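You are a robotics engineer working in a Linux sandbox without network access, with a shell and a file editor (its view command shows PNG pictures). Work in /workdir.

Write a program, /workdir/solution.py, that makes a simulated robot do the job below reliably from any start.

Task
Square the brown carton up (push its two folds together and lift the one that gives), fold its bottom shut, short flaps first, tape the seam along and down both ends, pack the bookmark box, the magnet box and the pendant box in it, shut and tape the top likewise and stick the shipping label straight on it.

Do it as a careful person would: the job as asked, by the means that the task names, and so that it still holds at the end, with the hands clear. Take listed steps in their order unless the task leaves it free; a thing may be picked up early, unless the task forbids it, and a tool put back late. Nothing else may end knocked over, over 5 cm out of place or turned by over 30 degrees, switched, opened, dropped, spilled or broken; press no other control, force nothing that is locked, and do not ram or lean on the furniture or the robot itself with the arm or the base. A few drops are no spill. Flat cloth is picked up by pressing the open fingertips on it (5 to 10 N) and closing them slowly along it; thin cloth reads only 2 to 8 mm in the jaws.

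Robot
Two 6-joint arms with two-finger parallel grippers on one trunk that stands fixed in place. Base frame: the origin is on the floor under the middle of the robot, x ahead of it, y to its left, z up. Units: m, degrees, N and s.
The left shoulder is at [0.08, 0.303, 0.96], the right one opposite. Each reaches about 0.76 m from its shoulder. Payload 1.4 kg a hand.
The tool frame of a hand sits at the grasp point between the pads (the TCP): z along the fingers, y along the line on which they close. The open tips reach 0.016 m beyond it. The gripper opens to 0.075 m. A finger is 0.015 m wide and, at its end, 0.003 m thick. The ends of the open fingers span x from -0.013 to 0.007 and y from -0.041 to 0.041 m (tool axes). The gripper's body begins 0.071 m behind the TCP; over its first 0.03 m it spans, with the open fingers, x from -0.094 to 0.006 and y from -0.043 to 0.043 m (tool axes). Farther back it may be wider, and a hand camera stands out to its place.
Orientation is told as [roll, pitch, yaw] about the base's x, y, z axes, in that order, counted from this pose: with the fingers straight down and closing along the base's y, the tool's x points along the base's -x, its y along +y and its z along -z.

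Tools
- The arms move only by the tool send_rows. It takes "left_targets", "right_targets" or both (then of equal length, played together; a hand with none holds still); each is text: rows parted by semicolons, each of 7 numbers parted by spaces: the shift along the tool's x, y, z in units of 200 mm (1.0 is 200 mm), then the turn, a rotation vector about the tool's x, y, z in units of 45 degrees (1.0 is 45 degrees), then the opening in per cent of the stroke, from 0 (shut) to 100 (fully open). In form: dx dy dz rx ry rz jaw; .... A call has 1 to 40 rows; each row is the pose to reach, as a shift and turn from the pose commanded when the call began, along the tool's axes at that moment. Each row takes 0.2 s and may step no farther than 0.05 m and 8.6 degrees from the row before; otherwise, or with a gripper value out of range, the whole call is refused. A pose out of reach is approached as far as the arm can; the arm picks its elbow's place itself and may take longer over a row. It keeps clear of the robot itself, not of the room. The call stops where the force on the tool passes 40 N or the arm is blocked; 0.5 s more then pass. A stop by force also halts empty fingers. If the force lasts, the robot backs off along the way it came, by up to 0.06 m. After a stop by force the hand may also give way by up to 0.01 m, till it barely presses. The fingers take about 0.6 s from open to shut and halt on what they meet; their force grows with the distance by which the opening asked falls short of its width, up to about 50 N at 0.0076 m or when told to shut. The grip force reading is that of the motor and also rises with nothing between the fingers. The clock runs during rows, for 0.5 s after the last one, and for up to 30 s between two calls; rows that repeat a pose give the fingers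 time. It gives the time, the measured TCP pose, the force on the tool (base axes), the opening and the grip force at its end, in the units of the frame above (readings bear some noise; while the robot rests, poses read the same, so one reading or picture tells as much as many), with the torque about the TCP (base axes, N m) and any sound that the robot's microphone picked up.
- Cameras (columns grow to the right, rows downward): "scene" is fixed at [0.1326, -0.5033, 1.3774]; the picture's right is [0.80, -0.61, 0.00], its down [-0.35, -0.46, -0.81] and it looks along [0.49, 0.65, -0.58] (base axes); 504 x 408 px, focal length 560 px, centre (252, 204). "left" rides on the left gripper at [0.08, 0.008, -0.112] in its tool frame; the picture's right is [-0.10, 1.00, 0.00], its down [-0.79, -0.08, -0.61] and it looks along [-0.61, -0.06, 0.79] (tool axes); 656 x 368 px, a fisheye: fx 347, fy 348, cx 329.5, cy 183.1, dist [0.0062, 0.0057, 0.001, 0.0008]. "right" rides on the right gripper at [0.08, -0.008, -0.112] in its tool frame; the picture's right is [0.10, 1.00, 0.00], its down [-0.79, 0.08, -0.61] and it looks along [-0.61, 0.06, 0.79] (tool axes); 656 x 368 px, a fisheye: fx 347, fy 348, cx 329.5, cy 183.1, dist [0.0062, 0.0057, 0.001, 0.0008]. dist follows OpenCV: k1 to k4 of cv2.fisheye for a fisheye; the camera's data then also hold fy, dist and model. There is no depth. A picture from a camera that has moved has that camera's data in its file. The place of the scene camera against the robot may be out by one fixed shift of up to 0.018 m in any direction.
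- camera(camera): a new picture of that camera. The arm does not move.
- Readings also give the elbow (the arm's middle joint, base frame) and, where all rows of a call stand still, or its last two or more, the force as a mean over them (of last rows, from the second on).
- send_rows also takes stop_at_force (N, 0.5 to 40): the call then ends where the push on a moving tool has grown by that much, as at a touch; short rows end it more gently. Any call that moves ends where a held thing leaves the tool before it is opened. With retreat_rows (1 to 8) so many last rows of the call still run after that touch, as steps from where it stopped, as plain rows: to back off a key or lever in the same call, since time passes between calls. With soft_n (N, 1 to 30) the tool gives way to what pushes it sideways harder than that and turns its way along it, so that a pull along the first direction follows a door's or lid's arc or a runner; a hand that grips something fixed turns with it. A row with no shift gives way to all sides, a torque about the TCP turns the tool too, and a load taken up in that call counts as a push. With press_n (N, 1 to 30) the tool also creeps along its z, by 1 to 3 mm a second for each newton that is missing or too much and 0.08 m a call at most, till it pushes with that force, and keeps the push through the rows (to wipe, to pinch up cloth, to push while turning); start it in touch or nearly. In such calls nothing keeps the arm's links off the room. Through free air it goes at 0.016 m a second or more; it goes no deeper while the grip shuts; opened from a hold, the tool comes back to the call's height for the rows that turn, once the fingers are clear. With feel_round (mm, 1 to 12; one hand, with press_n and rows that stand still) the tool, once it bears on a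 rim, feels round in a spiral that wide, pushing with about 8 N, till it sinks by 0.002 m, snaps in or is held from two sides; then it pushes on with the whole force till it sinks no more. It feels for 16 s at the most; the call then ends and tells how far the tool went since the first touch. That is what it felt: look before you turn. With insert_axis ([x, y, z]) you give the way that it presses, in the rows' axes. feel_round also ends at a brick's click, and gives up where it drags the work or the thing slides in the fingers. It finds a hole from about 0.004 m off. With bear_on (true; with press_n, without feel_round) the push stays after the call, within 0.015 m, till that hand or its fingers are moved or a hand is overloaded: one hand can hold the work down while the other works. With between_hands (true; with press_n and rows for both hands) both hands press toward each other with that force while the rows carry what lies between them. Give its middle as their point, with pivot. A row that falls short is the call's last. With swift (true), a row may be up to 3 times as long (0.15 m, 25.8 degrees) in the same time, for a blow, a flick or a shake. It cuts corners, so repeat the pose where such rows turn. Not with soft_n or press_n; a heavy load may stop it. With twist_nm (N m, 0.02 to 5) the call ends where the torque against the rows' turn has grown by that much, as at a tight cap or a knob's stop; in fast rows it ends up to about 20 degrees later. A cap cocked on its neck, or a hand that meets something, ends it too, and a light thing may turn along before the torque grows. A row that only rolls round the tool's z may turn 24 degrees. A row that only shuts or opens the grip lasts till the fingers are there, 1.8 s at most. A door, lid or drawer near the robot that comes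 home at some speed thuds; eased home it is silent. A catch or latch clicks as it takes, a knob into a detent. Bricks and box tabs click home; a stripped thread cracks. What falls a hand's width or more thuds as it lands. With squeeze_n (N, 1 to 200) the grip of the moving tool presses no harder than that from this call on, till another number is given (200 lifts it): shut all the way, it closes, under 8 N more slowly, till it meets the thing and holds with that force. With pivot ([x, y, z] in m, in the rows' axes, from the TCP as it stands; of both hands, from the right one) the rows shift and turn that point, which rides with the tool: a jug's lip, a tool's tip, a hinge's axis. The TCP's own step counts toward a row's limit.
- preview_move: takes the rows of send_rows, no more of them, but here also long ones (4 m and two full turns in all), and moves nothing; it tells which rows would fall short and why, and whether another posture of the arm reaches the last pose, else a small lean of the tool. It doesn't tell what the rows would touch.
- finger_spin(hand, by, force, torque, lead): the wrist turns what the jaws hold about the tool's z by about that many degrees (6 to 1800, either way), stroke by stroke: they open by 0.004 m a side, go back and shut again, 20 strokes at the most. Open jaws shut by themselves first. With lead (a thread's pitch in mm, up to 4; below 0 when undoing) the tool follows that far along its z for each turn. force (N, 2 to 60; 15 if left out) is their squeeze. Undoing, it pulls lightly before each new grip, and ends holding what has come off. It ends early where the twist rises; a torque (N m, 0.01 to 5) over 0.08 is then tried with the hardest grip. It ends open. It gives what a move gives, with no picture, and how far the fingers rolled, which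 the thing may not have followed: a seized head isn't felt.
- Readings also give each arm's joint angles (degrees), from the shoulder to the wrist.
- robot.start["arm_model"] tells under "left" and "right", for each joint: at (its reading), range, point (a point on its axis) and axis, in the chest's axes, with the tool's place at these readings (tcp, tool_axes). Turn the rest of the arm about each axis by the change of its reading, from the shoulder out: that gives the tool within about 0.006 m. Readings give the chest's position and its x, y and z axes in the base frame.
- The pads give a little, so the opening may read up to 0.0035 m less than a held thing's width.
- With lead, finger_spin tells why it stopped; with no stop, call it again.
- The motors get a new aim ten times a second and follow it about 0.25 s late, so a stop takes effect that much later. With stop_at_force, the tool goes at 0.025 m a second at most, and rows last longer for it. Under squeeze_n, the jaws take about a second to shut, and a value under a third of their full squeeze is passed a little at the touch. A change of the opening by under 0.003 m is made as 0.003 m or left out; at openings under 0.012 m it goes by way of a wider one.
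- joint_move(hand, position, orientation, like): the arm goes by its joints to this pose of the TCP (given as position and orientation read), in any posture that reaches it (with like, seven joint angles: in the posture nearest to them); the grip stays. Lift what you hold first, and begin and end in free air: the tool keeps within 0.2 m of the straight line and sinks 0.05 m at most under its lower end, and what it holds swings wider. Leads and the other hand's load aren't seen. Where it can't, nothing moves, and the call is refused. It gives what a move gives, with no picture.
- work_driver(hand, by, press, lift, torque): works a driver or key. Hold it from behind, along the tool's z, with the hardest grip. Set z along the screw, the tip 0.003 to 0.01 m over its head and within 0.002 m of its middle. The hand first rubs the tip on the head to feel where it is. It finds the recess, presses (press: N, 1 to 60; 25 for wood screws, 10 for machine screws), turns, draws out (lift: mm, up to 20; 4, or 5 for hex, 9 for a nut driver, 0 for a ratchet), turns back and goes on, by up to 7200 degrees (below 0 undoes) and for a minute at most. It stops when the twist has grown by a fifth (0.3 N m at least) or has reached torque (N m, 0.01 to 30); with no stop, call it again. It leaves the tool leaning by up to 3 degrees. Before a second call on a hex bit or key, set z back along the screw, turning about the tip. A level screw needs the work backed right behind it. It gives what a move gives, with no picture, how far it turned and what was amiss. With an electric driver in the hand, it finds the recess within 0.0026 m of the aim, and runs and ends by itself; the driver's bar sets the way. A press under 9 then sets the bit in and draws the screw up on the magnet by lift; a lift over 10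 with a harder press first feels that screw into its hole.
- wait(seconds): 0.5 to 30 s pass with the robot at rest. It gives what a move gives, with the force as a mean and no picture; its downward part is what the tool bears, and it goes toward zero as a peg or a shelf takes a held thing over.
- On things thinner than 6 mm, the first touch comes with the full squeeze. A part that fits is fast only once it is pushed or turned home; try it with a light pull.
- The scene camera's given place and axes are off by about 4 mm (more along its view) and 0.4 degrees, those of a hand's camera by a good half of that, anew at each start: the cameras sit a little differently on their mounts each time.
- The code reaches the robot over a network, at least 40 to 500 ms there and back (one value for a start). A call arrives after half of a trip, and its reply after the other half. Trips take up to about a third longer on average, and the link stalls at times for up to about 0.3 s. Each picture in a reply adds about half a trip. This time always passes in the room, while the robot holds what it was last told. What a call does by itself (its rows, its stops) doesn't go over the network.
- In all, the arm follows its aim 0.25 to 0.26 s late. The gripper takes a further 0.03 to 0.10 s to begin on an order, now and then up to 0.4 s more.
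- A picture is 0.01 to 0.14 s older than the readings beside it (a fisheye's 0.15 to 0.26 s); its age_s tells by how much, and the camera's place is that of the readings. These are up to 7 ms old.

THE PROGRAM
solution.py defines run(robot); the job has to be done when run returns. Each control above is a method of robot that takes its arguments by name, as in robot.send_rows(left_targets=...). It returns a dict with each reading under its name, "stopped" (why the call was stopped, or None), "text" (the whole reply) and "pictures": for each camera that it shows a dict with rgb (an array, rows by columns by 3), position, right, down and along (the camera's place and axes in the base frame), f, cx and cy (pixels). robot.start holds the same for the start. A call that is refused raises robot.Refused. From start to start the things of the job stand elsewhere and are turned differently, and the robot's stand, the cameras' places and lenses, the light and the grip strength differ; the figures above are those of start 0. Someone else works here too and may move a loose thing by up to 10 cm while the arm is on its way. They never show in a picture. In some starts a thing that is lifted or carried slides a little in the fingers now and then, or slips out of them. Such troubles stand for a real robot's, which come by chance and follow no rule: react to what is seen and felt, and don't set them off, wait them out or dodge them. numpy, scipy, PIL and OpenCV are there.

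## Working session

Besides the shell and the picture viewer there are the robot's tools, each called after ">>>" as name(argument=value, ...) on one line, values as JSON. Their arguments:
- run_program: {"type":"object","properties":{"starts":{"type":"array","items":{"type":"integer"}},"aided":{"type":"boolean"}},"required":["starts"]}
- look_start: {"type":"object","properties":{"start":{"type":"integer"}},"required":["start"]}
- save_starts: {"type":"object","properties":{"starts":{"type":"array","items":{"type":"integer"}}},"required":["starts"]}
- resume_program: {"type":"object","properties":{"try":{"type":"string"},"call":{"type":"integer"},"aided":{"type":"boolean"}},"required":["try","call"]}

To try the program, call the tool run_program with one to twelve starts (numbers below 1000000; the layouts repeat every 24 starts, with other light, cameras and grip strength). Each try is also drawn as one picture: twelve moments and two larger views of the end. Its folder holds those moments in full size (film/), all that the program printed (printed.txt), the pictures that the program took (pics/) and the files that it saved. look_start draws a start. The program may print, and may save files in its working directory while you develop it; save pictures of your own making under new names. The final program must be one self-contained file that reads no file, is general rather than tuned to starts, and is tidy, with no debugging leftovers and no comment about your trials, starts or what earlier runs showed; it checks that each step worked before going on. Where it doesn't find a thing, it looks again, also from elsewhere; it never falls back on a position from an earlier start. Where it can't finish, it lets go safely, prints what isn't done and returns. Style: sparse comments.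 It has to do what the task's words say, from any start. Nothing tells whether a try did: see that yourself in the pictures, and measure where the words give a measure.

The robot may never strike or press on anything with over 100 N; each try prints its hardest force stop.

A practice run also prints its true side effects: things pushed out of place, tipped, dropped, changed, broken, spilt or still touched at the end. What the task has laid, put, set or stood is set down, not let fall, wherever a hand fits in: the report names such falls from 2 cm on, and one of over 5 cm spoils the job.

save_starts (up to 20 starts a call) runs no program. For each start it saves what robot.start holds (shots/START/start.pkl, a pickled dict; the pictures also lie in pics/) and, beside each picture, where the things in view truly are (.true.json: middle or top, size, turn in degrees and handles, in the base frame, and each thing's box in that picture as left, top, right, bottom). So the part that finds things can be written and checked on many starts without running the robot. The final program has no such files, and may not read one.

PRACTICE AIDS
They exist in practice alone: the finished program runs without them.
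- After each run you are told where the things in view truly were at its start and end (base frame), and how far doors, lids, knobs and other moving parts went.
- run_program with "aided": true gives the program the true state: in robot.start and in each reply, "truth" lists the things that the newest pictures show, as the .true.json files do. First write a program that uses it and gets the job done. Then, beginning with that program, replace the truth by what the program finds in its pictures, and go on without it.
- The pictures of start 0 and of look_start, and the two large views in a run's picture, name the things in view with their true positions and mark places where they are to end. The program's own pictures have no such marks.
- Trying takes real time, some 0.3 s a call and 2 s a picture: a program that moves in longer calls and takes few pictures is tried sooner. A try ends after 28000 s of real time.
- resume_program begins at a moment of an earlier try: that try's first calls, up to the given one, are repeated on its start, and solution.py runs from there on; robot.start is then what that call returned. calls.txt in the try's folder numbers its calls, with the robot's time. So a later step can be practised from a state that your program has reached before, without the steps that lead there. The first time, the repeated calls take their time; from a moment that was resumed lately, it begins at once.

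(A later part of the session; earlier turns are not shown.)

```bash
cd /workdir && cat src/i_poses.py src/j_place.py
```

```text
# ---------------------------------------------------------------- hand poses
# A carton frame lies on the table; its x runs along the seam to the robot's right, its y away from the robot.

TIP = vec(-0.003, 0, 0.016)
FOLD_TILT = {"left": 30, "right": 24}
FOLD_CORNER = {"left": 0.0028, "right": 0.0023}
FLOOR = 0.011


def up(T, height):
    return shifted(T, EZ * height)


def tip_at(point, R, spot=TIP):
    return pose(point - R @ spot, R)


def inward(C, hand):
    return -MIRROR[hand] * C[:3, 0]


def end_axes(C, hand, tilt, pitch, skew=0.0):
    """Shut fingers at the hand's end of the carton, tilted away from it and pitched toward the robot."""
    upright = aim(inward(C, hand) * sin(tilt) - EZ * cos(tilt), -C[:3, 1])
    return rot(EZ, -MIRROR[hand] * skew) @ rot(C[:3, 0], pitch) @ upright


def at_fold(C, hand, along, height, tilt=None):
    R = end_axes(C, hand, FOLD_TILT[hand] if tilt is None else tilt, 20, 12)
    corner = (0.007, 0.003 * np.sign(R[:, 1] @ inward(C, hand)), 0.016)
    return tip_at(apply(C, (along, 0, height + FOLD_CORNER[hand])), R, corner)


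def on_ridge(C, angle, force):
    """The right fingers on the raised fold while the end walls stand at this angle."""
    point = apply(C, (0.1145 + 0.15 * cos(angle), 0, 0.007 + 0.15 * sin(angle)))
    slant = max(0, 115 - angle)
    push = -(EZ * cos(slant) + C[:3, 0] * sin(slant)) * force
    return pushing("right", tip_at(point, end_axes(C, "right", -40, 28), (-0.003, 0, 0.003)), (push, point))


def on_end(C, hand, across, height, pitch, force=0.0, off=0.0, weight=0.0):
    """One fingertip on an end wall; two of them make a hinge."""
    R, n = end_axes(C, hand, 30, pitch, 9), inward(C, hand)
    point = apply(C, (0, across, height)) - n * (HALF_L + off)
    T = tip_at(point, R, TIP + (0, 0.003 * np.sign(R[:, 1] @ n), 0))
    return pushing(hand, T, (n * force + EZ * weight / 2, point))


FINGER_RIDGES = np.vstack([chain((x, s * 0.003, 0.016), (back, s * 0.0143, -0.025), 21) - TIP
                           for x, back in ((0.006, 0.008), (-0.012, -0.05)) for s in (-1, 1)])


def on_flap(hand, hinge, inside, angle, radius, R, force=0.0, off=0.0):
    """The fingers against the outside of a flap that has turned inward by this angle."""
    outside, outward = EZ * sin(angle) - inside * cos(angle), inside * sin(angle) + EZ * cos(angle)
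    ridges = FINGER_RIDGES @ R.T
    deepest = (ridges[ridges @ outward < 0.075 - radius] @ outside).min()
    point = hinge + outward * radius + outside * (0.0035 + off)
    return pushing(hand, tip_at(point - outside * deepest, R), (-outside * force, point))


def on_short_flap(C, hand, deck, angle, force=0.0, off=0.0):
    n = inward(C, hand)
    R = end_axes(C, hand, np.interp(angle, (0, 60, 110, 140), (30, 25, 14, 3)), 20)
    return on_flap(hand, apply(C, (0, -0.012, deck - 0.0065)) - n * 0.11, n, angle, 0.057, R, force, off)


def on_long_flap(C, hand, deck, angle, force=0.0, off=0.0):
    """The left hand pushes the near flap, the right hand hooks the far one."""
    s = MIRROR[hand]
    R = end_axes(C, hand, 36, np.interp(angle, (0, 70), (33, 20)))
    hinge = apply(C, (s * np.interp(angle, (30, 80), (0, 0.012)), s * 0.075, deck - 0.0022))
    return on_flap(hand, hinge, -s * C[:3, 1], angle, 0.057, R, force, off)


def astride(C, height, force=0.0, along=-0.07):
    """The open left fingers on both long flaps."""
    point = apply(C, (along, 0, height))
    return pushing("left", tip_at(point, aim(C[:3, 0] - EZ, -C[:3, 0]), (0.007, 0, 0.016)), (-EZ * force, point))


def steadying(C, height, style, force=0.0):
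    """The shut left fingers on the top, out of the gun's way."""
    along, across, bearing, slope, roll = style
    ahead, point = C[:3, 0] * cos(bearing) - C[:3, 1] * sin(bearing), apply(C, (along, across, height))
    R = aim(ahead * cos(slope) - EZ * sin(slope), -ahead) @ rot(EZ, roll)
    return pushing("left", tip_at(point, R), (-EZ * force, point))


# The gun's frame lies on the table under it. It is turned with one grasp and worked with the other.
GUN_WEIGHT, GUN_MASS, ROLLER = 4.7, vec(0.025, -0.005, 0.026), vec(0.1415, -0.0505, 0.029)
TURNING = pose((-0.058, -0.018, 0.024), aim(EX * sin(25) - EZ * cos(25), -EX))
WORKING = pose((-0.046, -0.018, 0.024), aim(-EZ, EX))
GUN_BALLS = np.vstack([chain((-0.145, -0.018, 0.029, 0.017), (-0.02, -0.018, 0.029, 0.017), 6),
                       [(0.037 + 0.03 * cos(a), 0.0075 + 0.03 * sin(a), 0.029, 0.029) for a in range(0, 360, 45)],
                       [(0.095, -0.035, 0.029, 0.029), (*ROLLER, 0.024)]])


def bearing_gun(G, grasp, *loads):
    return pushing("right", G @ grasp, (EZ * GUN_WEIGHT, apply(G, GUN_MASS)), *loads)


def rolling(C, along, height, lean):
    """The gun with its roller's axle at this place over the seam, its handle leaning to the left."""
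    u = C[:3, 0]
    x, y = u * sin(lean) - EZ * cos(lean), u * cos(lean) + EZ * sin(lean)
    return tip_at(apply(C, (along, 0, height)), np.column_stack([x, y, np.cross(x, y)]), ROLLER)


def taping(C, along, height, lean, force=0.0, bearing=90.0):
    """The right hand's pose for it; bearing tells from where the roller presses: 0 right, 90 above, 180 left."""
    G = rolling(C, along, height, lean)
    return bearing_gun(G, WORKING, (-(C[:3, 0] * cos(bearing) + EZ * sin(bearing)) * force, apply(G, ROLLER)))


def box_balls(name):
    size = BOXES[name][1]
    r = size[2] / 2
    xs, ys = [np.linspace(-1, 1, math.ceil(s / r / 2) + 1) * (s / 2 - 0.7 * r) for s in size[:2]]
    return np.array([(x, y, r, r) for x in xs for y in ys])


def box_grasp(name, turn, lean, offset=0.0):
    """The hand in a box's frame; it leans toward its camera's side and grips that much off the middle."""
    tips = 0.008 if name == "bookmark" else 0.012
    height = tips + 0.016 * cos(lean) + max(0.008 * sin(lean), -0.013 * sin(lean))
    return flat_pose(0, 0, turn, 0) @ pose((offset, 0, height), aim(-EZ * cos(lean) - EX * sin(lean), EX))


PACKING_OFFSET = 0.016
SEATS = {"bookmark": (-0.031, FLOOR, -14), "magnet": (0.029, FLOOR, 14), "pendant": (0.027, FLOOR + 0.03, 12)}


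def packing_way(C, name, lean):
    """Poses of the right hand from above the flaps down to the box's seat; the heel goes in before the camera."""
    across, floor, tilt = SEATS[name]
    held = box_grasp(name, 0, lean, PACKING_OFFSET)
    reach = BOXES[name][1] / 2
    height = floor + held[2, 3] * cos(tilt) + reach[1] * abs(sin(tilt)) + reach[0] * abs(sin(lean + 7)) - 0.001
    keys = ((0.03, 0.005, 0.235, 18), (0.03, 0.003, 0.17, 8), (0.03, 0, 0.115, 0), (0.014, across * 0.8, 0.088, tilt * 0.8),
            (0.014, across, max(0.066, height + 0.008), tilt), (PACKING_OFFSET, across, height, tilt))
    return [C @ pose((a, b, z), rot(EX, t) @ box_grasp(name, 0, -7)[:3, :3]) for a, b, z, t in keys]


def label_grasp(twist, pitch, side):
    return pose((0.002 - LABEL_HALF[0], 0, FEEDER_TOP + 0.002), rot(EZ, twist) @ aim(EX * cos(pitch) - EZ * sin(pitch), side * EY))
# ---------------------------------------------------------------- the work place

BENCH = Block(pose((-0.1, 0, 0.45)), (0.25, 0.6, 0.45))
GUN_PARTS = (((-0.085, -0.018, 0.029), (0.07, 0.013, 0.029)), ((0.037, 0.0075, 0.029), (0.053, 0.053, 0.029)),
             ((0.12, -0.04, 0.029), (0.035, 0.025, 0.029)))
FLAT_BULK = ((0.075, 0, 0.006), (0.185, FLAP_END, 0.006))


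def rest_pose(hand):
    return arm_frames(hand, vec(4, 0, 92, 68, 90, 0))[-1]


def lying(T, size):
    return Block(up(T, size[2] / 2), np.asarray(size) / 2)


def gun_blocks(G):
    return [Block(G @ pose(centre), half) for centre, half in GUN_PARTS]


def beside(balls, blocks):
    return min([1.0] + [float((b.distance(balls[:, :3]) - balls[:, 3]).min()) for b in blocks])


def first_good(options, score, enough):
    """The first option that scores enough, else the best; and its score."""
    best = (None, -1.0)
    for option in options:
        value = score(option)
        if value > best[1]:
            best = (option, value)
        if value >= enough:
            break
    return best


class Place:
    """What stands where, how to look at it, and free travel between it."""

    def __init__(self, robot):
        self.rig = Rig(robot)
        self.boxes, self.gun, self.label, self.carton = {}, None, None, None
        self.form, self.shear, self.bulk = None, 0.0, FLAT_BULK
        self.edge, self.wall, self.back = None, 0.41, 0.39
        self.load, self.carried, self.station = dict.fromkeys(HANDS), None, None
        self.gun_home = self.gun_turned = self.gun_place = self.gun_grasp = None

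    def blocks(self, *skip):
        out = [BENCH, Block(pose((0.4, self.wall + 0.5, 1.0)), (1.0, 0.5, 1.0)),
               Block(self.edge @ pose((self.back, 0, 0), rot(EY, 20)) @ pose((0.2, 0, 0.1)), (0.2, 0.32, 0.25))]
        out += [lying(T, BOXES[name][1]) for name, T in self.boxes.items() if name not in skip]
        if self.gun is not None and "gun" not in skip:
            out += gun_blocks(self.gun)
        if self.label is not None and "label" not in skip:
            out.append(lying(self.label @ pose((0.026, 0, 0)), (0.12, 0.118, FEEDER_TOP)))
        if self.carton is not None and "carton" not in skip:
            out.append(Block(self.carton @ pose(self.bulk[0]), self.bulk[1]))
        return out

    def on_table(self, balls):
        return float((apply(inv(self.edge), balls[:, :3])[:, 0] - balls[:, 3]).min())

    def slack(self, hand, poses, blocks, jaw=0.0, partner=None):
        """The least clearance (m) over some poses; a degree of room in the joints counts as 2 mm."""
        least = room(hand, *poses) * 0.002
        for T in poses if least > 0 else ():
            balls = arm_balls(hand, T, jaw)
            least = min(least, clearance(balls, blocks), beside(placed(T, tip_balls(jaw)), blocks),
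                        1.0 if partner is None else apart(balls, partner))
        return least

    def partner(self, hand):
        h, rig = other(hand), self.rig
        balls = arm_balls(h, rig.at[h], rig.jaw[h])
        return balls if self.load[h] is None else np.vstack([balls, placed(rig.at[h], self.load[h])])

    def travel(self, hand, goal, jaw=None, extra=()):
        rig, load = self.rig, self.load[hand]
        for _ in range(3):
            way = free_way(hand, rig.cmd[hand], goal, self.blocks() + list(extra), self.partner(hand), load,
                           rig.jaw[hand] if jaw is None else jaw)
            stop = rig.move(speed=0.2 if load is None else 0.14, turn=40, jaw=jaw, **{hand: way})
            off = gap(rig.at[hand], goal)
            if not stop and off[0] < 0.035 and off[1] < 10 or load is not None and rig.slipped(hand):
                return
            print("  travel trouble", hand, stop, off)  # DEBUG
            rig.resync(hand)
        raise Failed(f"the {hand} arm does not get through")

    def rest(self, *hands):
        for h in hands:
            if max(gap(self.rig.cmd[h], rest_pose(h))) > 0.01:
                self.travel(h, rest_pose(h), jaw=0.0)

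    def snapshot(self, hand):
        self.rig.wait(0.5)
        return self.rig.look(hand)

    def view_from(self, hand, target, distances=(0.22, 0.3), elevations=(50, 90), near=None, avoid=(), extra=()):
        """A picture of a point from a posture close to near, and far from the pictures in avoid."""
        blocks, partner = self.blocks() + list(extra), self.partner(hand)
        q = solve_arm(hand, self.rig.cmd[hand] if near is None else near)[0]

        def cost(T):
            eye = apply(T, CAMERA)
            return np.abs(solve_arm(hand, T)[0] - q).max() + sum(1500 * max(0, 0.15 - norm(eye - v.T[:3, 3])) for v in avoid)

        for T in sorted(viewpoints(hand, target, distances, elevations, 2500, 10), key=cost):
            if self.slack(hand, [T], blocks, partner=partner) > 0.02:
                self.travel(hand, T, jaw=0.0, extra=extra)
                return [self.snapshot(hand)]
        return []

    def seek(self, finder, name, hand, target, views=(), **where):
        """Run a finder on the given pictures, then on new ones from further places."""
        views = list(views)
        found = finder(views) if views else None
        for attempt in range(4):
            if found is not None:
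                return found
            if attempt == 2:
                where.update(distances=(0.3, 0.45), elevations=(35, 90))
            views += self.view_from(hand, target, avoid=views, **where)
            found = finder(views[-1:]) if views else None
            if found is None and attempt:
                found = finder(views + [self.rig.look("scene")])
        if found is None:
            raise Failed(f"the {name} is not to be seen")
        return found

    def inspect(self, finder, name, hand, grasp, target, jaw):
        """Find a thing anew from close by, if possible with the hand already turned for its grasp."""
        T, views = tip_at(target, grasp[:3, :3], (-0.03, 0, 0.105)), []
        if unit(apply(T, CAMERA) - target)[2] > 0.65 and self.slack(hand, [T], self.blocks(), jaw, self.partner(hand)) > 0.012:
            self.travel(hand, T, jaw=jaw)
            views = [self.snapshot(hand)]
        return self.seek(finder, name, hand, target, views, near=up(grasp, 0.08))

    def set_carton(self, T, form):
        self.carton, self.form = T, form
        self.bulk = ((0, 0, form.height / 2), form.half + 0.003)

    def measure(self, *hands):
        """Find the opened carton anew with each of these hands; returns how far it was from where it was thought."""
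        before, found = self.carton, []

        def finder(views):
            T, shear, share = find_carton(views[-1], self.form, self.carton)
            return (T, shear) if share > 0.5 else None

        for h in hands:
            near = on_end(self.carton, h, -0.02, self.form.height + 0.03, 20, off=0.05)
            target = apply(self.carton, (0, 0, self.form.height * 0.5))
            found.append(self.seek(finder, "carton", h, target, distances=(0.3, 0.38), elevations=(32, 60), near=near))
            self.carton = found[-1][0]
        self.carton = blend(found[0][0], found[-1][0], 0.5)
        self.shear = (found[0][1] + found[-1][1]) / 2
        return gap(before, self.carton)[0]

    def survey(self):
        rig = self.rig
        views = [rig.look(c, data) for c, data in rig.robot.start["pictures"].items()]
        clutter = [Block(pose((0.8, 0, TABLE)), (0.6, 1.0, FEEDER_TOP))]
        for attempt in range(3):
            flat = spot_flat(views)
            if flat is None:
                rig.move(**{h: rest_pose(h) for h in HANDS})
                views = [rig.look(c) for c in ("scene",) + HANDS]
                continue
            self.edge = find_table_edge(views, flat)
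            if self.edge is None:
                self.edge = flat @ flat_pose(0.075, -FLAP_END, 90, 0)
            self.rest("right", "left")
            views = [self.snapshot(h) for h in HANDS]
            for h in HANDS:
                blocks, partner = self.blocks() + clutter, self.partner(h)
                poses = [T for T in viewpoints(h, apply(flat, FLAT_BULK[0]), (0.29, 0.38), (50, 90), 2500)
                         if abs(T[:3, 1] @ flat[:3, 0]) > 0.45 and self.slack(h, [T], blocks, partner=partner) > 0.022]
                for T in varied(h, poses, 9, rig.cmd[h]) if poses else ():
                    self.travel(h, T, extra=clutter)
                    views.append(self.snapshot(h))
                self.travel(h, rest_pose(h), extra=clutter)
            views.append(rig.look("scene"))
            self.carton, sound = adjust(rig, views, flat)
            if sound:
                break
            views = views[-1:] + [rig.look(c) for c in HANDS]
        else:
            raise Failed("the flat carton cannot be measured")
        edge = find_table_edge(views, self.carton)
        self.edge = self.edge if edge is None else edge
        left, right = apply(self.edge, (0.22, 0.32, 0)), apply(self.edge, (0.25, -0.35, 0))
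        self.label = self.seek(find_label, "label", "left", left + self.edge[:3, 0] * 0.1, views, extra=clutter)
        for name in BOXES:
            self.boxes[name] = self.seek(lambda v: find_box(v, name), name + " box", "left", left, views, extra=clutter)
        self.gun = self.seek(find_gun, "tape gun", "right", right, views, extra=clutter)
        self.widen()

    def widen(self):
        """The wall and the leaflet lie beyond all things."""
        corners = [apply(T, BOXES[name][1] * (a, b, 0)) for name, T in self.boxes.items() for a in (-0.5, 0.5) for b in (-0.5, 0.5)]
        self.wall = max(self.wall, max(p[1] for p in corners + [apply(self.label, (0, 0.06, 0))]) + 0.07)
        self.back = max(self.back, apply(inv(self.edge), corners)[:, 0].max() + 0.03)
```

```bash
cd /workdir && cat src/k_boxes.py src/l_gun.py
```

```text
# ---------------------------------------------------------------- moving the boxes

GENTLY = {"stop_at_force": 14}
PACKING_LEANS = (-7, 0, -14)
ALL_LEANS = (0, 12, -12, 24, -24, 36, 44, 50)


def box_jaw(name):
    return min(STROKE, BOXES[name][1][1] + 0.024)


class Boxes(Place):
    def grasp_for(self, name, T, blocks, hands=HANDS, packing=False):
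        """A hand and its grasp (turn, lean, offset) for a box at T, or None."""
        turns = range(0, 360, 90 if name == "pendant" else 180)
        options = [(h, (turn + twist, lean, PACKING_OFFSET if packing else 0.0))
                   for twist in (0, -14, 14) for lean in (PACKING_LEANS if packing else ALL_LEANS) for turn in turns for h in hands]

        def score(option):
            H = T @ box_grasp(name, *option[1])
            return self.slack(option[0], [H, up(H, 0.05)], blocks, box_jaw(name))

        option, value = first_good(options, score, 0.01)
        return option if value > 0.005 else None

    def packable(self, name, T, blocks):
        return self.grasp_for(name, T, blocks, ["right"], True)

    def spot_for(self, name, keep_out, suits):
        """A free place that the box can be brought to and that suits; returns the hand, the grasp and the place."""
        T, blocks, balls = self.boxes[name], self.blocks(name), box_balls(name)
        spots = [flat_pose(x, y, yaw) for x in np.arange(0.26, 0.62, 0.025) for y in np.arange(-0.6, 0.4, 0.025)
                 for yaw in range(0, 90 if name == "pendant" else 180, 15)]
        spots.sort(key=lambda S: norm(S[:3, 3] - T[:3, 3]))
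        ways = [(h, (turn + twist, lean, 0.0)) for twist in (0, -14, 14) for lean in ALL_LEANS
                for turn in range(0, 360, 90 if name == "pendant" else 180) for h in HANDS]

        def free(S, hand, grasp):
            H = S @ box_grasp(name, *grasp)
            return self.slack(hand, [H, up(H, 0.05)], blocks, box_jaw(name)) > 0.007

        ways = [way for way in ways if free(T, *way)]
        ways = list({(h, grasp[1]): (h, grasp) for h, grasp in reversed(ways)}.values())[::-1]
        for S in spots if ways else ():
            there = placed(S, balls)
            if self.on_table(there) < 0.012 or beside(there, blocks) < 0.022 or beside(there, keep_out) < 0.008 or not suits(S):
                continue
            for hand, grasp in ways:
                for turn in range(0, 360, 90 if name == "pendant" else 180):
                    if free(S, hand, (turn, grasp[1], 0.0)):
                        return hand, grasp, S @ flat_pose(0, 0, turn, 0)
        return None

    def locate(self, name, hand, grasp):
        """Look at a box again; tells whether it still lies about where it was."""
        old, size = self.boxes[name], BOXES[name][1]
        new = self.inspect(lambda views: find_box(views, name, old[:3, 3]), name + " box", hand,
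                           old @ box_grasp(name, *grasp), old[:3, 3] + EZ * size[2], box_jaw(name))
        turn = wrap(heading(new[:3, 0]) - heading(old[:3, 0]), 90 if name == "pendant" else 180)
        self.boxes[name] = flat_pose(*new[:2, 3], heading(old[:3, 0]) + turn)
        return norm(new[:3, 3] - old[:3, 3]) < 0.015 and abs(turn) < 9

    def pick(self, name, hand, grasp):
        rig = self.rig
        if not self.locate(name, hand, grasp):
            return False
        H = self.boxes[name] @ box_grasp(name, *grasp)
        self.travel(hand, up(H, 0.05), jaw=box_jaw(name))
        if not rig.move(speed=0.05, hold=1, options=GENTLY, **{hand: H}):
            if abs(rig.grip(hand, 0, squeeze=10) - BOXES[name][1][1] + 0.001) < 0.005:
                rig.move(speed=0.06, hold=1, **{hand: up(H, 0.04)})
                if not rig.slipped(hand):
                    self.load[hand] = placed(inv(box_grasp(name, 0, *grasp[1:])), box_balls(name))
                    self.carried = (hand, name, self.boxes.pop(name), H)
                    return True
        rig.grip(hand, box_jaw(name))
        rig.move(**{hand: up(H, 0.06)})
        return False

    def lost(self, hand, name):
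        """If the box has left the fingers, find it again."""
        rig = self.rig
        if not rig.slipped(hand):
            return False
        self.load[hand], self.carried, below = None, None, rig.at[hand][:3, 3] * (1, 1, 0) + EZ * TABLE
        rig.grip(hand, box_jaw(name))
        self.boxes[name] = self.seek(lambda views: find_box(views, name), name + " box", hand, below, distances=(0.3, 0.4))
        return True

    def set_down(self, hand, name, H, place):
        rig = self.rig
        rig.move(speed=0.05, hold=1, options=GENTLY, **{hand: H})
        rig.grip(hand, box_jaw(name))
        self.load[hand], self.carried, self.boxes[name] = None, None, place
        rig.move(**{hand: up(H, 0.06)})

    def shift(self, name, plan):
        """Carry a box to the place of its plan; tells whether that worked."""
        hand, grasp, place = plan
        self.rest(other(hand))
        if not self.pick(name, hand, grasp):
            return False
        H = place @ box_grasp(name, 0, grasp[1])
        self.travel(hand, up(H, 0.04))
        if self.lost(hand, name):
            return False
        self.set_down(hand, name, H, place)
        return True

    def clear_table(self, keep_out):
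        """Move the boxes that lie in the way, or that the carton would hide, to where they can be fetched later."""
        standing = Block(up(self.station, OPEN.height / 2), OPEN.half + 0.008)
        for _ in range(8):
            for name, T in self.boxes.items():
                later = self.blocks(name, "carton") + [standing]
                if beside(placed(T, box_balls(name)), keep_out) < 0 or not self.grasp_for(name, T, later):
                    break
            else:
                return
            plan = (self.spot_for(name, keep_out, lambda S: S[1, 3] < self.station[1, 3] and self.packable(name, S, later))
                    or self.spot_for(name, keep_out + [self.staging()], lambda S: self.grasp_for(name, S, later)))
            if plan is None:
                break
            self.shift(name, plan)
        raise Failed(f"the {name} box cannot be moved out of the way")

    def staging(self):
        """Where the left hand passes boxes to the right one."""
        return Block(self.station @ pose((-0.2, -0.06, 0)), (0.1, 0.11, 0.05))

    def fetch(self, name):
        """Get a box into the right hand, by way of the table if need be; returns the grasp."""
        for _ in range(8):
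            blocks = self.blocks(name)
            direct = self.packable(name, self.boxes[name], blocks)
            if direct:
                self.rest("left")
                if self.pick(name, *direct):
                    return direct[1]
                continue
            plan = self.spot_for(name, [], lambda S: self.packable(name, S, blocks))
            if plan:
                self.shift(name, plan)
                continue
            for rival, T in self.boxes.items():
                if rival != name and beside(placed(T, box_balls(rival)), [self.staging()]) < 0:
                    plan = self.spot_for(rival, [self.staging()], lambda S: True)
                    if plan:
                        self.shift(rival, plan)
                        break
            else:
                break
        raise Failed(f"the {name} box cannot be taken")

    def pack(self, name):
        rig = self.rig
        for _ in range(3):
            self.rest("left")
            self.measure("right")
            grasp = self.fetch(name)
            way = packing_way(self.carton, name, grasp[1])
            self.travel("right", way[0])
            if self.lost("right", name):
                continue
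            stop = rig.move(right=way[1:], speed=0.05, turn=20, hold=1, options=GENTLY)
            if stop and not rig.slipped("right") and rig.at["right"][2, 3] > way[-1][2, 3] + 0.012:
                hand, _, place, H = self.carried
                rig.move(right=[T for T in way[::-1] if T[2, 3] > rig.at["right"][2, 3]], speed=0.06)
                self.travel("right", up(H, 0.04))
                self.set_down("right", name, H, place)
                continue
            rig.grip("right", BOXES[name][1][1] + 0.007)
            self.load["right"], self.carried = None, None
            rig.move(right=way[-2::-1], speed=0.06, turn=20)
            seat = apply(self.carton, (0, SEATS[name][0], SEATS[name][1] + BOXES[name][1][2]))
            self.seek(lambda views: seen_at(views[-1], name, seat), name + " box in the carton", "right", seat,
                      distances=(0.3, 0.36), elevations=(70, 90))
            return
        raise Failed(f"the {name} box does not go in")
# ---------------------------------------------------------------- the tape gun

GUN_JAW = 0.05


class Gun(Boxes):
    def gun_spot(self, keep_out):
        """A place and a turn in which the gun can be set down with one grasp and taken with the other."""
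        blocks, home = self.blocks("gun"), self.gun_home
        spots = [flat_pose(home[0, 3] + x, home[1, 3] + y, yaw) for x in np.arange(-0.2, 0.081, 0.02)
                 for y in np.arange(-0.12, 0.061, 0.02) for yaw in range(40, 111, 7)]

        def score(G):
            balls = placed(G, GUN_BALLS)
            holds = [up(G @ grasp, z) for grasp in (TURNING, WORKING) for z in (0, 0.08)]
            return min(room("right", *holds) * 0.002, beside(balls, blocks + keep_out), self.on_table(balls[6:]), 0.022
                       ) - 0.03 * abs(G[1, 3] - home[1, 3]) - 0.01 * abs(G[0, 3] - home[0, 3])

        G, value = first_good(spots, score, 1)
        if value < 0:
            raise Failed("there is no room to turn the tape gun")
        return G

    def take_gun(self, grasp):
        """Tells whether the gun is in the hand, which then stands a little above its place."""
        rig, old = self.rig, self.gun
        G = self.gun = self.inspect(lambda views: find_gun(views, old), "tape gun", "right", old @ grasp,
                                    apply(old, (-0.04, -0.01, 0.045)), STROKE)
        if room("right", G @ grasp, up(G @ grasp, 0.06)) < 2:
            return False
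        self.travel("right", up(G @ grasp, 0.06), jaw=GUN_JAW)
        if not rig.move(right=up(G @ grasp, 0.002), speed=0.05, hold=1, options=GENTLY):
            if 0.017 < rig.grip("right", 0, squeeze=200) < 0.026:
                rig.move(right=[bearing_gun(up(G, z), grasp) for z in (0.003, 0.04)], speed=0.05, hold=1)
                if not rig.slipped("right"):
                    self.gun, self.gun_place, self.gun_grasp = None, G, grasp
                    self.load["right"] = placed(inv(grasp), GUN_BALLS)
                    return True
        rig.grip("right", GUN_JAW)
        rig.move(right=up(G @ grasp, 0.08))
        return False

    def put_gun(self, G):
        rig, grasp = self.rig, self.gun_grasp
        self.travel("right", bearing_gun(up(G, 0.04), grasp))
        if not rig.slipped("right"):
            rig.move(right=[bearing_gun(up(G, 0.002), grasp), up(G @ grasp, 0.002)], speed=0.04, hold=1)
        rig.grip("right", GUN_JAW)
        self.gun, self.load["right"] = G, None
        rig.move(right=up(rig.cmd["right"], 0.08))

    def turn_gun(self, G):
        """Bring the gun to this pose on the table and see that it lies there."""
        for _ in range(4):
            if self.take_gun(TURNING):
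                self.put_gun(G)
                self.gun = self.inspect(lambda views: find_gun(views, G), "tape gun", "right", G @ TURNING,
                                        apply(G, (-0.04, -0.01, 0.045)), STROKE)
                off = gap(self.gun, G)
                if off[0] < 0.02 and off[1] < 7:
                    return
        raise Failed("the tape gun cannot be moved")

    def hold_gun(self):
        for _ in range(4):
            if room("right", self.gun @ WORKING, up(self.gun @ WORKING, 0.06)) < 2:
                self.turn_gun(self.gun_turned)
            if self.take_gun(WORKING):
                return
        raise Failed("the tape gun cannot be taken")

    def steadying_for(self, C, deck):
        """The gun's lean for the left end wall, and a hold for the left hand that keeps farthest from it."""
        sweeps = {}
        for lean in (56, 64, 72, 80, 90):
            guns = [rolling(C, a, deck + z, lean) for a, z in ((-0.1, 0.012), (-0.1255, 0), (-0.1255, -0.055))]
            if self.slack("right", [G @ WORKING for G in guns], self.blocks("carton"), 0.022) > 0.006:
                sweeps[lean] = np.vstack([b for G in guns for b in (arm_balls("right", G @ WORKING, 0.022), placed(G, GUN_BALLS))])
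        if not sweeps:
            raise Failed("the tape gun does not reach the carton's left end")
        top, dice = [Block(up(C, deck / 2), (0.114, 0.079, deck / 2))], np.random.default_rng(0)
        low, high = vec(-0.06, -0.055, -70, 35, -120), vec(0.05, -0.03, 20, 80, 60)

        def score(style):
            poses = [steadying(C, deck + z, style) for z in (0, 0.03)]
            balls = arm_balls("left", poses[0], 0)
            worst = min(room("left", *poses) * 0.001 - 0.01, beside(balls, top) - 0.004)
            return (worst - 0.1, 0) if worst < 0 else max((apart(balls, sweep), lean) for lean, sweep in sweeps.items())

        style = max(dice.uniform(low, high, (200, 5)), key=score)
        best = score(style)
        for size in np.geomspace(0.1, 0.02, 150):
            trial = np.clip(style + (high - low) * dice.normal(0, size, 5), low, high)
            style, best = max((style, best), (trial, score(trial)), key=lambda pair: pair[1])
        print("   steadying", best, style)  # DEBUG
        if best[0] < 0.005:
            raise Failed("the left hand cannot steady the carton")
        return best[1], style

    def roll(self, *poses):
        """Lead the gun on; tells whether tape came off."""
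        self.rig.heard = ""
        stop = self.rig.move(right=list(poses), speed=0.04, turn=20, hold=1)
        if stop or self.rig.slipped("right"):
            raise Failed(f"the stroke with the tape gun ended early ({stop})")
        return "rip" in self.rig.heard

    def tape(self, deck):
        """One strip up the right end wall, along the seam and down the left end wall."""
        rig, C = self.rig, self.carton
        self.hold_gun()
        lean, style = self.steadying_for(C, deck)
        axle, wall, low = deck + 0.012, HALF_L + 0.012, deck - 0.057
        self.travel("right", taping(C, wall + 0.035, low + 0.01, 0))
        self.travel("left", astride(C, deck + 0.08), jaw=STROKE)
        rig.move(left=[astride(C, deck + 0.015), astride(C, deck, 13)], speed=0.04, hold=1)
        self.roll(taping(C, wall + 0.004, low, 0), taping(C, wall, low, 0, 5, 0))
        laid = [self.roll(taping(C, wall, deck, 0, 5, 0))]
        corner = [taping(C, HALF_L + 0.012 * cos(a), deck + 0.012 * sin(a), 0, 5 + a / 20, a) for a in (30, 60, 90)]
        laid.append(self.roll(*corner, taping(C, 0.09, axle, 0, 10), taping(C, 0.01, axle, 0, 10)))
        rig.move(left=[astride(C, deck + 0.005), astride(C, deck + 0.05, along=-0.11)], speed=0.08)
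        self.bulk = ((0, 0, deck / 2), (HALF_L, HALF_W, deck / 2))
        aside = arm_frames("left", vec(-15, -10, 85, 55, 90, 0))[-1]
        self.travel("left", aside, jaw=0.0)
        laid.append(self.roll(*[taping(C, a, axle, lean * s, f) for a, s, f in ((-0.04, 0.15, 9), (-0.08, 0.5, 8), (-0.095, 1, 7))]))
        self.travel("left", steadying(C, deck + 0.03, style))
        rig.move(left=[steadying(C, deck + 0.002, style), steadying(C, deck, style, 11)], speed=0.04, hold=1)
        corner = [taping(C, 0.012 * cos(a) - HALF_L, deck + 0.012 * sin(a), lean, 5.5, a) for a in (90, 120, 150, 180)]
        self.roll(*corner)
        laid.append(self.roll(taping(C, -wall, low, lean, 5.5, 180)))
        self.roll(taping(C, -wall - 0.012, low, lean))
        rig.move(left=[steadying(C, deck + 0.002, style), steadying(C, deck + 0.035, style)], speed=0.06)
        self.travel("left", aside)
        rig.heard = ""
        for along, height, share in ((-0.19, -0.02, 0.8), (-0.21, 0.05, 0.55), (-0.2, 0.1, 0.3)):
            if "snap" not in rig.heard:
                rig.move(right=taping(C, along, deck + height, lean * share), speed=0.08, hold=1)
        print("   laid", laid, rig.heard)  # DEBUG
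        self.put_gun(self.gun_place)
        return all(laid)
```

```bash
cd /workdir && cat src/m_job.py; cat t22.py
```

```text
# ---------------------------------------------------------------- the carton

def both(function):
    return {h: function(h) for h in HANDS}


class Job(Gun):
    def choose_station(self):
        """The carton's place for folding, taping and packing."""
        fixed = self.blocks("carton", "gun", *BOXES)
        body = np.array([(x, y, 0.02, 0.001) for x in np.linspace(-HALF_L, HALF_L, 7) for y in np.linspace(-HALF_W, HALF_W, 5)])
        boxes = [lying(T, BOXES[name][1]) for name, T in self.boxes.items()]

        def score(C):
            deck, there = UPTURNED.height, placed(C, body)
            rooms = [room(h, on_short_flap(C, h, deck, 160, 4), on_long_flap(C, h, deck, 0, off=0.015)) for h in HANDS]
            rooms += [room("left", astride(C, deck + 0.08)), room("right", *packing_way(C, "bookmark", -7))]
            gun = placed(rolling(C, -0.126, 0.05, 80), GUN_BALLS)
            need = min(min(rooms) * 0.002, self.on_table(there), beside(there, fixed) - 0.02, beside(gun, fixed), 0.02)
            return need + 0.3 * min(beside(there, boxes) - 0.03, 0) - 0.02 * norm(C[:2, 3] - (0.43, -0.13))

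        spots = [flat_pose(x, y, yaw) for x in np.arange(0.42, 0.5, 0.01) for y in np.arange(-0.16, -0.065, 0.01) for yaw in (-89, -85)]
        self.station, value = first_good(spots, score, 1)
        if value < -0.03:
            raise Failed("there is no place to work on the carton")

    def slide_for(self, C):
        """The place within its flat outline where the raised carton is bent over."""
        blocks = self.blocks("carton")

        def score(D):
            return min(self.slack("left", [at_fold(D, "left", -0.11, 0.008, 35)], blocks),
                       self.slack("right", [on_ridge(D, a, 6) for a in (88, 134)], blocks),
                       beside(np.array([(*apply(D, (-0.2, y, 0.09)), 0.01) for y in (-0.12, 0, 0.12)]), blocks))

        options = [C @ pose((s, 0, 0)) for s in np.arange(0.05, 0.111, 0.02)]
        return first_good(sorted(options, key=lambda D: gap(D, self.station)[0]), score, 0.015)[0]

    def make_room(self):
        for _ in range(3):
            self.choose_station()
            C, tube = self.carton, self.slide_for(self.carton) @ pose((0, -0.036, 0))
            keep_out = [Block(C @ pose((-0.135, 0.012, 0)), (0.032, 0.045, 0.1)), Block(C @ pose((0.295, 0.012, 0)), (0.04, 0.06, 0.1)),
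                        Block(self.station, (HALF_L + 0.02, HALF_W + 0.025, 0.1))]
            keep_out += [Block(blend(tube, self.station, s), (HALF_L + 0.012, HALF_W + 0.015, 0.1)) for s in (0, 0.25, 0.5, 0.75)]
            if self.gun_turned is None:
                self.gun_home = self.gun
                self.rest("left")
                self.gun_turned = self.gun_spot(keep_out)
                self.turn_gun(self.gun_turned)
            self.clear_table(keep_out)
            if self.find_flat_again() < 0.02:
                return

    def find_flat_again(self):
        before, found = self.carton, []
        self.bulk, self.form = FLAT_BULK, None
        for h in HANDS:
            if apart(self.partner(h), arm_balls(h, at_fold(before, h, 0.075, 0.2), 0)) < 0.05:
                self.rest(other(h))
            near = at_fold(self.carton, h, 0.075 + 0.15 * MIRROR[h], 0.12)
            found.append(self.seek(lambda views: find_flat(views[-1:]), "flat carton", h, apply(self.carton, FLAT_BULK[0]),
                                   distances=(0.28, 0.36), near=near))
        self.carton = blend(*found, 0.5)
        return gap(before, self.carton)[0]

    def feel_table(self, poses):
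        """How far above or below these poses each hand meets the table: as measured, and as commanded."""
        rig, found = self.rig, {}
        rig.move(speed=0.06, **both(lambda h: up(poses[h], 0.012)))
        rig.move(speed=0.02, hold=1, **both(lambda h: up(poses[h], 0.008)))
        first = both(lambda h: (rig.at[h][2, 3] - rig.cmd[h][2, 3], rig.force(h)[2]))
        for height in np.arange(0.007, -0.014, -0.0012):
            todo = [h for h in HANDS if h not in found]
            if not todo:
                return found
            rig.move(hold=1, **{h: up(poses[h], height) for h in todo})
            for h in todo:
                lag, force = np.subtract((rig.at[h][2, 3] - rig.cmd[h][2, 3], rig.force(h)[2]), first[h])
                if lag > 0.0012 and force > 2 or force > 7:
                    found[h] = (rig.at[h][2, 3] - poses[h][2, 3], height)
        raise Failed("the table is not felt")

    def raise_fold(self, hardest):
        """Push the folds together and lift the right one till the end walls stand; tells whether it gave."""
        rig, C = self.rig, self.carton
        beyond = {"left": FOLD_A - 0.011, "right": FOLD_B + 0.016}
        for h in HANDS:
            self.travel(h, at_fold(C, h, beyond[h], 0.05), jaw=0.0)
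        felt = self.feel_table(both(lambda h: at_fold(C, h, beyond[h], 0)))
        print("   felt", felt)  # DEBUG
        C = C @ pose((-0.011, 0, 0))
        left_level, crease = felt["left"][1] + 0.001, felt["right"][0] + 0.0063
        asked = crease
        for along in (0.285, 0.283):
            rig.move(left=at_fold(C, "left", FOLD_A, left_level), right=at_fold(C, "right", along, asked), speed=0.03, hold=1)
            asked -= rig.at["right"][2, 3] - at_fold(C, "right", along, crease)[2, 3]

        def clamp(*stages, speed=0.03):
            paths = both(lambda h: [])
            for angle, force, *rest in stages:
                D, lifted = rest or (C, 0)
                along, height = 0.11 + 0.15 * cos(angle), 0.15 * (sin(angle) - sin(2))
                push = unit(D[:3, 0] * (along + 0.11) + EZ * height) * force
                A, B = at_fold(D, "left", FOLD_A, left_level + lifted, 30 + lifted * 1000), at_fold(D, "right", along, asked + height)
                paths["left"].append(pushing("left", A, (push * (1, 1, 0), apply(A, (0.007, 0, 0.016)))))
                paths["right"].append(pushing("right", B, (-push, apply(B, (0.007, 0, 0.016)))))
            stop = rig.move(speed=speed, hold=2, **paths)
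            st(rig, str(stages[-1][:2])); rig.look("left"); print("      ", angles())  # DEBUG
            return stop, norm(apply(rig.at["left"], TIP) - apply(rig.at["right"], TIP))

        clamp((2, 0))
        stop, span = clamp((2, 7))
        for force in np.linspace(8, hardest, 5):
            stop = stop or clamp((8, force))[0]
        if not stop:
            stop, shorter = clamp((14, 17), (20, 12), (30, 9), (35, 7), speed=0.05)
            print("   span", span, shorter)  # DEBUG
        if stop or shorter > span - 0.008:
            clamp((8, 6), (2, 3), speed=0.05)
            rig.move(**both(lambda h: [at_fold(C, h, beyond[h] + 0.011, z) for z in (0.01, 0.05)]))
            return False
        D = self.slide_for(C)
        clamp((50, 5), (60, 4), (70, 3), (80, 3), (86, 3), *[(86, 3, blend(C, D, s), 0.005) for s in (0, 0.5, 1)], speed=0.06)
        rig.move(right=[on_ridge(D, 88, 4), on_ridge(D, 97, 6)], speed=0.04, hold=2)
        rig.move(left=[at_fold(D, "left", -0.135, 0.04, 35), at_fold(D, "left", -0.17, 0.1, 35), at_fold(D, "left", -0.26, 0.16, 35)])
        self.set_carton(D, TUBE)
        return True

    def bend_over(self, seconds):
        """Bend the walls' creases well past square, so that they spring back to it."""
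        rig, C = self.rig, self.carton
        rig.move(right=[on_ridge(C, a, 6) for a in (105, 115, 125, 134)], speed=0.05)
        rig.wait(seconds)
        rig.move(right=[on_ridge(C, a, 3) for a in (125, 115, 105)] + [on_ridge(C, 95, 0), up(on_ridge(C, 92, 0), 0.04)], speed=0.05)

    def square(self):
        for hardest in (26, 30, 33):
            if self.raise_fold(hardest):
                self.bend_over(20)
                self.measure("right", "left")
                if abs(self.shear) < 12:
                    return
                if self.shear < 80:
                    break
            self.find_flat_again()
        raise Failed("the carton does not square up")

    def hinge(self, keys, force, weight):
        """Take the carton between two fingertips and lead them through keys of (frame, across, height, pitch)."""
        rig, (first, last) = self.rig, (keys[0], keys[-1])
        for h in HANDS:
            self.travel(h, on_end(first[0], h, *first[1:], off=0.025), jaw=0.0)
        rig.move(speed=0.04, hold=2, **both(lambda h: [on_end(first[0], h, *first[1:], off=0.002), on_end(first[0], h, *first[1:], force)]))
        stop = rig.move(speed=0.06, hold=2, **both(lambda h: [on_end(key[0], h, *key[1:], force, 0, weight) for key in keys[1:-1]]))
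        rig.move(speed=0.03, hold=1, **both(lambda h: on_end(last[0], h, *last[1:], force / 3)))
        rig.move(speed=0.05, **both(lambda h: [on_end(last[0], h, *last[1:], off=off) for off in (0.003, 0.03)]))
        return stop

    def stand_up(self):
        """Lift the tube off-centre, so that it swings bottom up, and set it on its top flaps."""
        start, S = self.carton @ pose((0, -0.036, 0)), self.station
        keys = ((0, HALF_W, 30), (0, 0.13, 30), (0.1, 0.17, 30), (0.3, 0.195, 28), (0.5, 0.2, 25), (1, 0.19, 20), (1, 0.174, 20), (1, 0.168, 20))
        self.hinge([(blend(start, S, s), 0, height, pitch) for s, height, pitch in keys], 5, 1.2)
        self.set_carton(S, TALL)
        self.settle()

    def settle(self):
        """See that the carton stands at its station, and carry it back there if not."""
        for _ in range(3):
            self.measure(*HANDS)
            off = gap(self.carton, self.station)
            if off[0] < 0.02 and off[1] < 5:
                return
            height, lift = (0.085, 0.0) if self.form in (OPEN, SHUT) else (0.16, 0.01)
            keys = ((self.carton, 0), (self.carton, lift), (self.station, lift), (self.station, 0), (self.station, 0))
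            self.hinge([(C, 0, height + z, 20) for C, z in keys], 7, 1.2 if lift else 0)
            self.carton = self.station
        raise Failed("the carton does not stay in its place")

    def fold_short_flaps(self, deck, seconds):
        """Both together, far past level, so that they spring back to it."""
        rig, C = self.rig, self.carton
        for h in HANDS:
            self.travel(h, on_short_flap(C, h, deck, 0, off=0.025), jaw=0.0)
        rig.move(speed=0.05, **both(lambda h: on_short_flap(C, h, deck, 0, off=0.003)))
        way = [(a, 1.5) for a in range(15, 121, 15)] + [(135, 3), (150, 4), (160, 4)]
        rig.move(speed=0.04, hold=1, **both(lambda h: [on_short_flap(C, h, deck, *key) for key in way]))
        rig.wait(seconds)
        st(rig, "short"); rig.look("scene"); print("      ", angles())  # DEBUG
        rig.move(speed=0.05, **both(lambda h: [on_short_flap(C, h, deck, a) for a in range(150, 40, -15)]
                                    + [up(on_short_flap(C, h, deck, 45, off=0.02), 0.04)]))

    def fold_long_flaps(self, deck):
        """Both together, with no more force than it takes; tells whether they went down."""
        rig, C = self.rig, self.carton
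        for h in ("right", "left"):
            self.travel(h, up(on_long_flap(C, h, deck, 0, off=0.015), 0.035), jaw=0.0)
        rig.move(speed=0.05, **both(lambda h: [on_long_flap(C, h, deck, 0, off=off) for off in (0.015, 0.002)]))
        marks = np.arange(-10, 105, 1.0)
        tips = both(lambda h: np.array([apply(on_long_flap(C, h, deck, a), TIP) for a in marks]))
        angle, force = 0.0, 3.0
        for _ in range(20):
            goal = min(angle + 10, 93)
            if rig.move(speed=0.05, hold=1, **both(lambda h: on_long_flap(C, h, deck, goal, force))):
                break
            each = [marks[np.linalg.norm(tips[h] - apply(rig.at[h], TIP), axis=1).argmin()] for h in HANDS]
            angle = np.mean(each)
            rig.look("scene"); print(f"     goal {goal:.0f} F {force:.1f}", each, angles())  # DEBUG
            if min(each) > 84:
                break
            force = np.clip(force + 0.35 * (goal - angle - 2), 2, 11)
        if angle > 78:
            rig.wait(8)
        back = [a for a in (75, 60, 45, 30, 15) if 35 < a < angle] + [min(angle, 35)]
        rig.move(speed=0.06, **both(lambda h: [on_long_flap(C, h, deck, a) for a in back]
                                    + [up(on_long_flap(C, h, deck, back[-1], off=0.015), 0.04)]))
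        return angle > 78

    def shut(self, form):
        for seconds in (20, 30, 30):
            self.fold_short_flaps(form.height, seconds)
            if self.fold_long_flaps(form.height):
                self.bulk = ((0, 0, form.height / 2 + 0.025), form.half + (0, 0, 0.025))
                return
            self.measure(*HANDS)
        raise Failed("the flaps do not fold down")

    def seal(self, form):
        self.shut(form)
        if not self.tape(form.height):
            raise Failed("no tape came off on a part of the seam")
        self.set_carton(self.carton, form)

    def turn_over(self):
        """Lift the carton by a point below its middle, let it swing, and tip it onto its bottom."""
        self.measure(*HANDS)
        C, S = self.carton, self.station
        keys = [(C, -0.05, 0.086, 30), (C, -0.04, 0.12, 28), (C, -0.04, 0.15, 25), (blend(C, S, 0.5), -0.06, 0.18, 22), (S, -0.075, 0.18, 20)]
        keys += [(S, 0.158 * sin(a) - HALF_W, 0.158 * cos(a) + 0.002, 22) for a in (5, 15, 25, 35, 45, 52, 54)]
        self.hinge(keys, 5, 0.6)
        self.set_carton(S, OPEN)
        self.settle()

    def take_label(self):
        rig = self.rig
        for _ in range(3):
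            blocks = self.blocks("label")
            options = [(twist, pitch, side) for twist in (0, -12, 12, -24, 24) for pitch in (30, 38) for side in (1, -1)]

            def score(option):
                H = self.label @ label_grasp(*option)
                return min(self.slack("left", [H, H @ pose((0, 0, -0.045))], blocks, 0.025),
                           room("left", self.labelling(option, -0.057, 0.013), self.labelling(option, -0.045, 0.11)) * 0.002)

            option, value = first_good(options, score, 0.012)
            if value < 0.002:
                break
            old = self.label
            self.label = self.seek(lambda views: find_label(views, old), "label", "left", apply(old, (0, 0, FEEDER_TOP)),
                                   distances=(0.2, 0.26), near=up(old @ label_grasp(*option), 0.06))
            if gap(old, self.label)[0] > 0.02:
                continue
            H, out = self.label @ label_grasp(*option), -self.label[:3, 0]
            self.travel("left", shifted(H, out * 0.047 + EZ * 0.013), jaw=0.025)
            rig.move(left=[shifted(H, out * 0.03), H], speed=0.04, hold=2)
            rig.grip("left", 0, squeeze=200)
            rig.move(left=[shifted(H, out * 0.032 + EZ * 0.01), shifted(H, out * 0.06 + EZ * 0.058), shifted(H, out * 0.06 + EZ * 0.13)], speed=0.04)
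            st(rig, "label", ["left"])  # DEBUG
            if label_in_hand(self.snapshot("left"), rig.at["left"]):
                return option
        raise Failed("the label cannot be taken")

    def labelling(self, option, along, height):
        """The left hand's pose with the label's near end at this place over the carton."""
        return self.carton @ pose((along, -0.029, SHUT.height + height), label_grasp(option[0], 20, option[2])[:3, :3])

    def stick_label(self):
        rig = self.rig
        self.rest("right")
        self.measure("left")
        option, C = self.take_label(), self.carton

        def dab(along, across, height, force=0.0):
            point = apply(C, (along, across - 0.029, SHUT.height + height))
            return pushing("right", tip_at(point, end_axes(C, "right", 25, 8)), (-EZ * force, point))

        self.travel("right", dab(0.14, 0, 0.07), jaw=0.0)
        self.load["left"] = np.array([(x, 0, z, 0.025) for x in (-0.02, 0.02) for z in (0.03, 0.07, 0.1)])
        self.travel("left", self.labelling(option, -0.045, 0.11))
        self.load["left"] = None
        rig.move(left=[self.labelling(option, *key) for key in ((-0.043, 0.067), (-0.05, 0.042), (-0.057, 0.015))], speed=0.03, hold=2)
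        rig.move(right=[dab(0.03, 0, 0.025), dab(0.03, 0, 0.003), dab(0.03, 0, 0, 5)], speed=0.05, hold=2)
        rig.grip("left", 0.008)
        rig.move(left=[self.labelling(option, -0.09, 0.022), self.labelling(option, -0.14, 0.07)], speed=0.04)
        self.rest("left")
        way = [dab(0.03, 0, 0.01)]
        for along, across in ((0, 0), (-0.04, 0.02), (-0.04, -0.02), (0, -0.02), (0.042, -0.02), (0.042, 0.02), (0, 0.02)):
            way += [dab(along, across, 0.008), dab(along, across, 0, 6), dab(along, across, 0, 6), dab(along, across, 0.008)]
        rig.move(right=way + [dab(0.08, 0, 0.06)], speed=0.05)
        middle = apply(C, (0, -0.029, SHUT.height))
        self.seek(lambda views: white_at(views[-1], middle), "label on the carton", "right", middle, elevations=(65, 90))

    def steps(self):
        yield "finding the things", self.survey
        yield "making room", self.make_room
        yield "squaring the carton up", self.square
        yield "standing it bottom up", self.stand_up
        yield "shutting and taping its bottom", lambda: self.seal(UPTURNED)
        yield "turning it over", self.turn_over
        for name in BOXES:
            yield f"packing the {name} box", lambda name=name: self.pack(name)
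        yield "shutting and taping its top", lambda: (self.settle(), self.seal(SHUT))
        yield "putting the tape gun back", lambda: self.turn_gun(self.gun_home)
        yield "sticking the label on", self.stick_label
# offline layout planning with a fake robot
from dev import *
from multiprocessing import Pool
import sys
R=pickle.load(open('layouts.pkl','rb'))
class Fake(Job):
    def __init__(s,n):
        L=R[n]; s.boxes=dict(L['boxes']); s.label=L['label']; s.carton=L['carton']; s.edge=L['edge']; s.wall,s.back=0.41,0.39; s.bulk=FLAT_BULK; s.log=[]
        s.gun=L['gun'] if L['gun'] is not None else flat_pose(s.edge[0,3]+0.24,min(-0.4,apply(s.carton,(0.26,0,0))[1]-0.12),0); s.gun_turned=None; s.widen()
    def rest(s,*a): pass
    def turn_gun(s,G): s.gun=G; s.log.append('gun'+err(G,None))
    def shift(s,name,plan): s.boxes[name]=plan[2]; s.log.append(f'{name[0]}:{plan[0][0]}{plan[1][1]}'+err(plan[2],None))
    def pick(s,name,h,g): s.boxes.pop(name); s.log.append(f'{name[0].upper()}{g[1]}'); return True
    def find_flat_again(s): return 0
def job(n):
    j=Fake(n); t=time.time()
    try:
        j.make_room(); j.log.append('|'); j.set_carton(j.station,OPEN)
        for k in BOXES: j.fetch(k)
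    except Failed as e: j.log.append('FAIL '+str(e))
    return f'{n:2d} {time.time()-t:3.0f}s S{err(getattr(j,"station",None),None)} '+' '.join(j.log)
with Pool(2) as p:
    for s in p.imap(job,[int(a) for a in sys.argv[1:]] or range(24)): print(s,flush=True)
```

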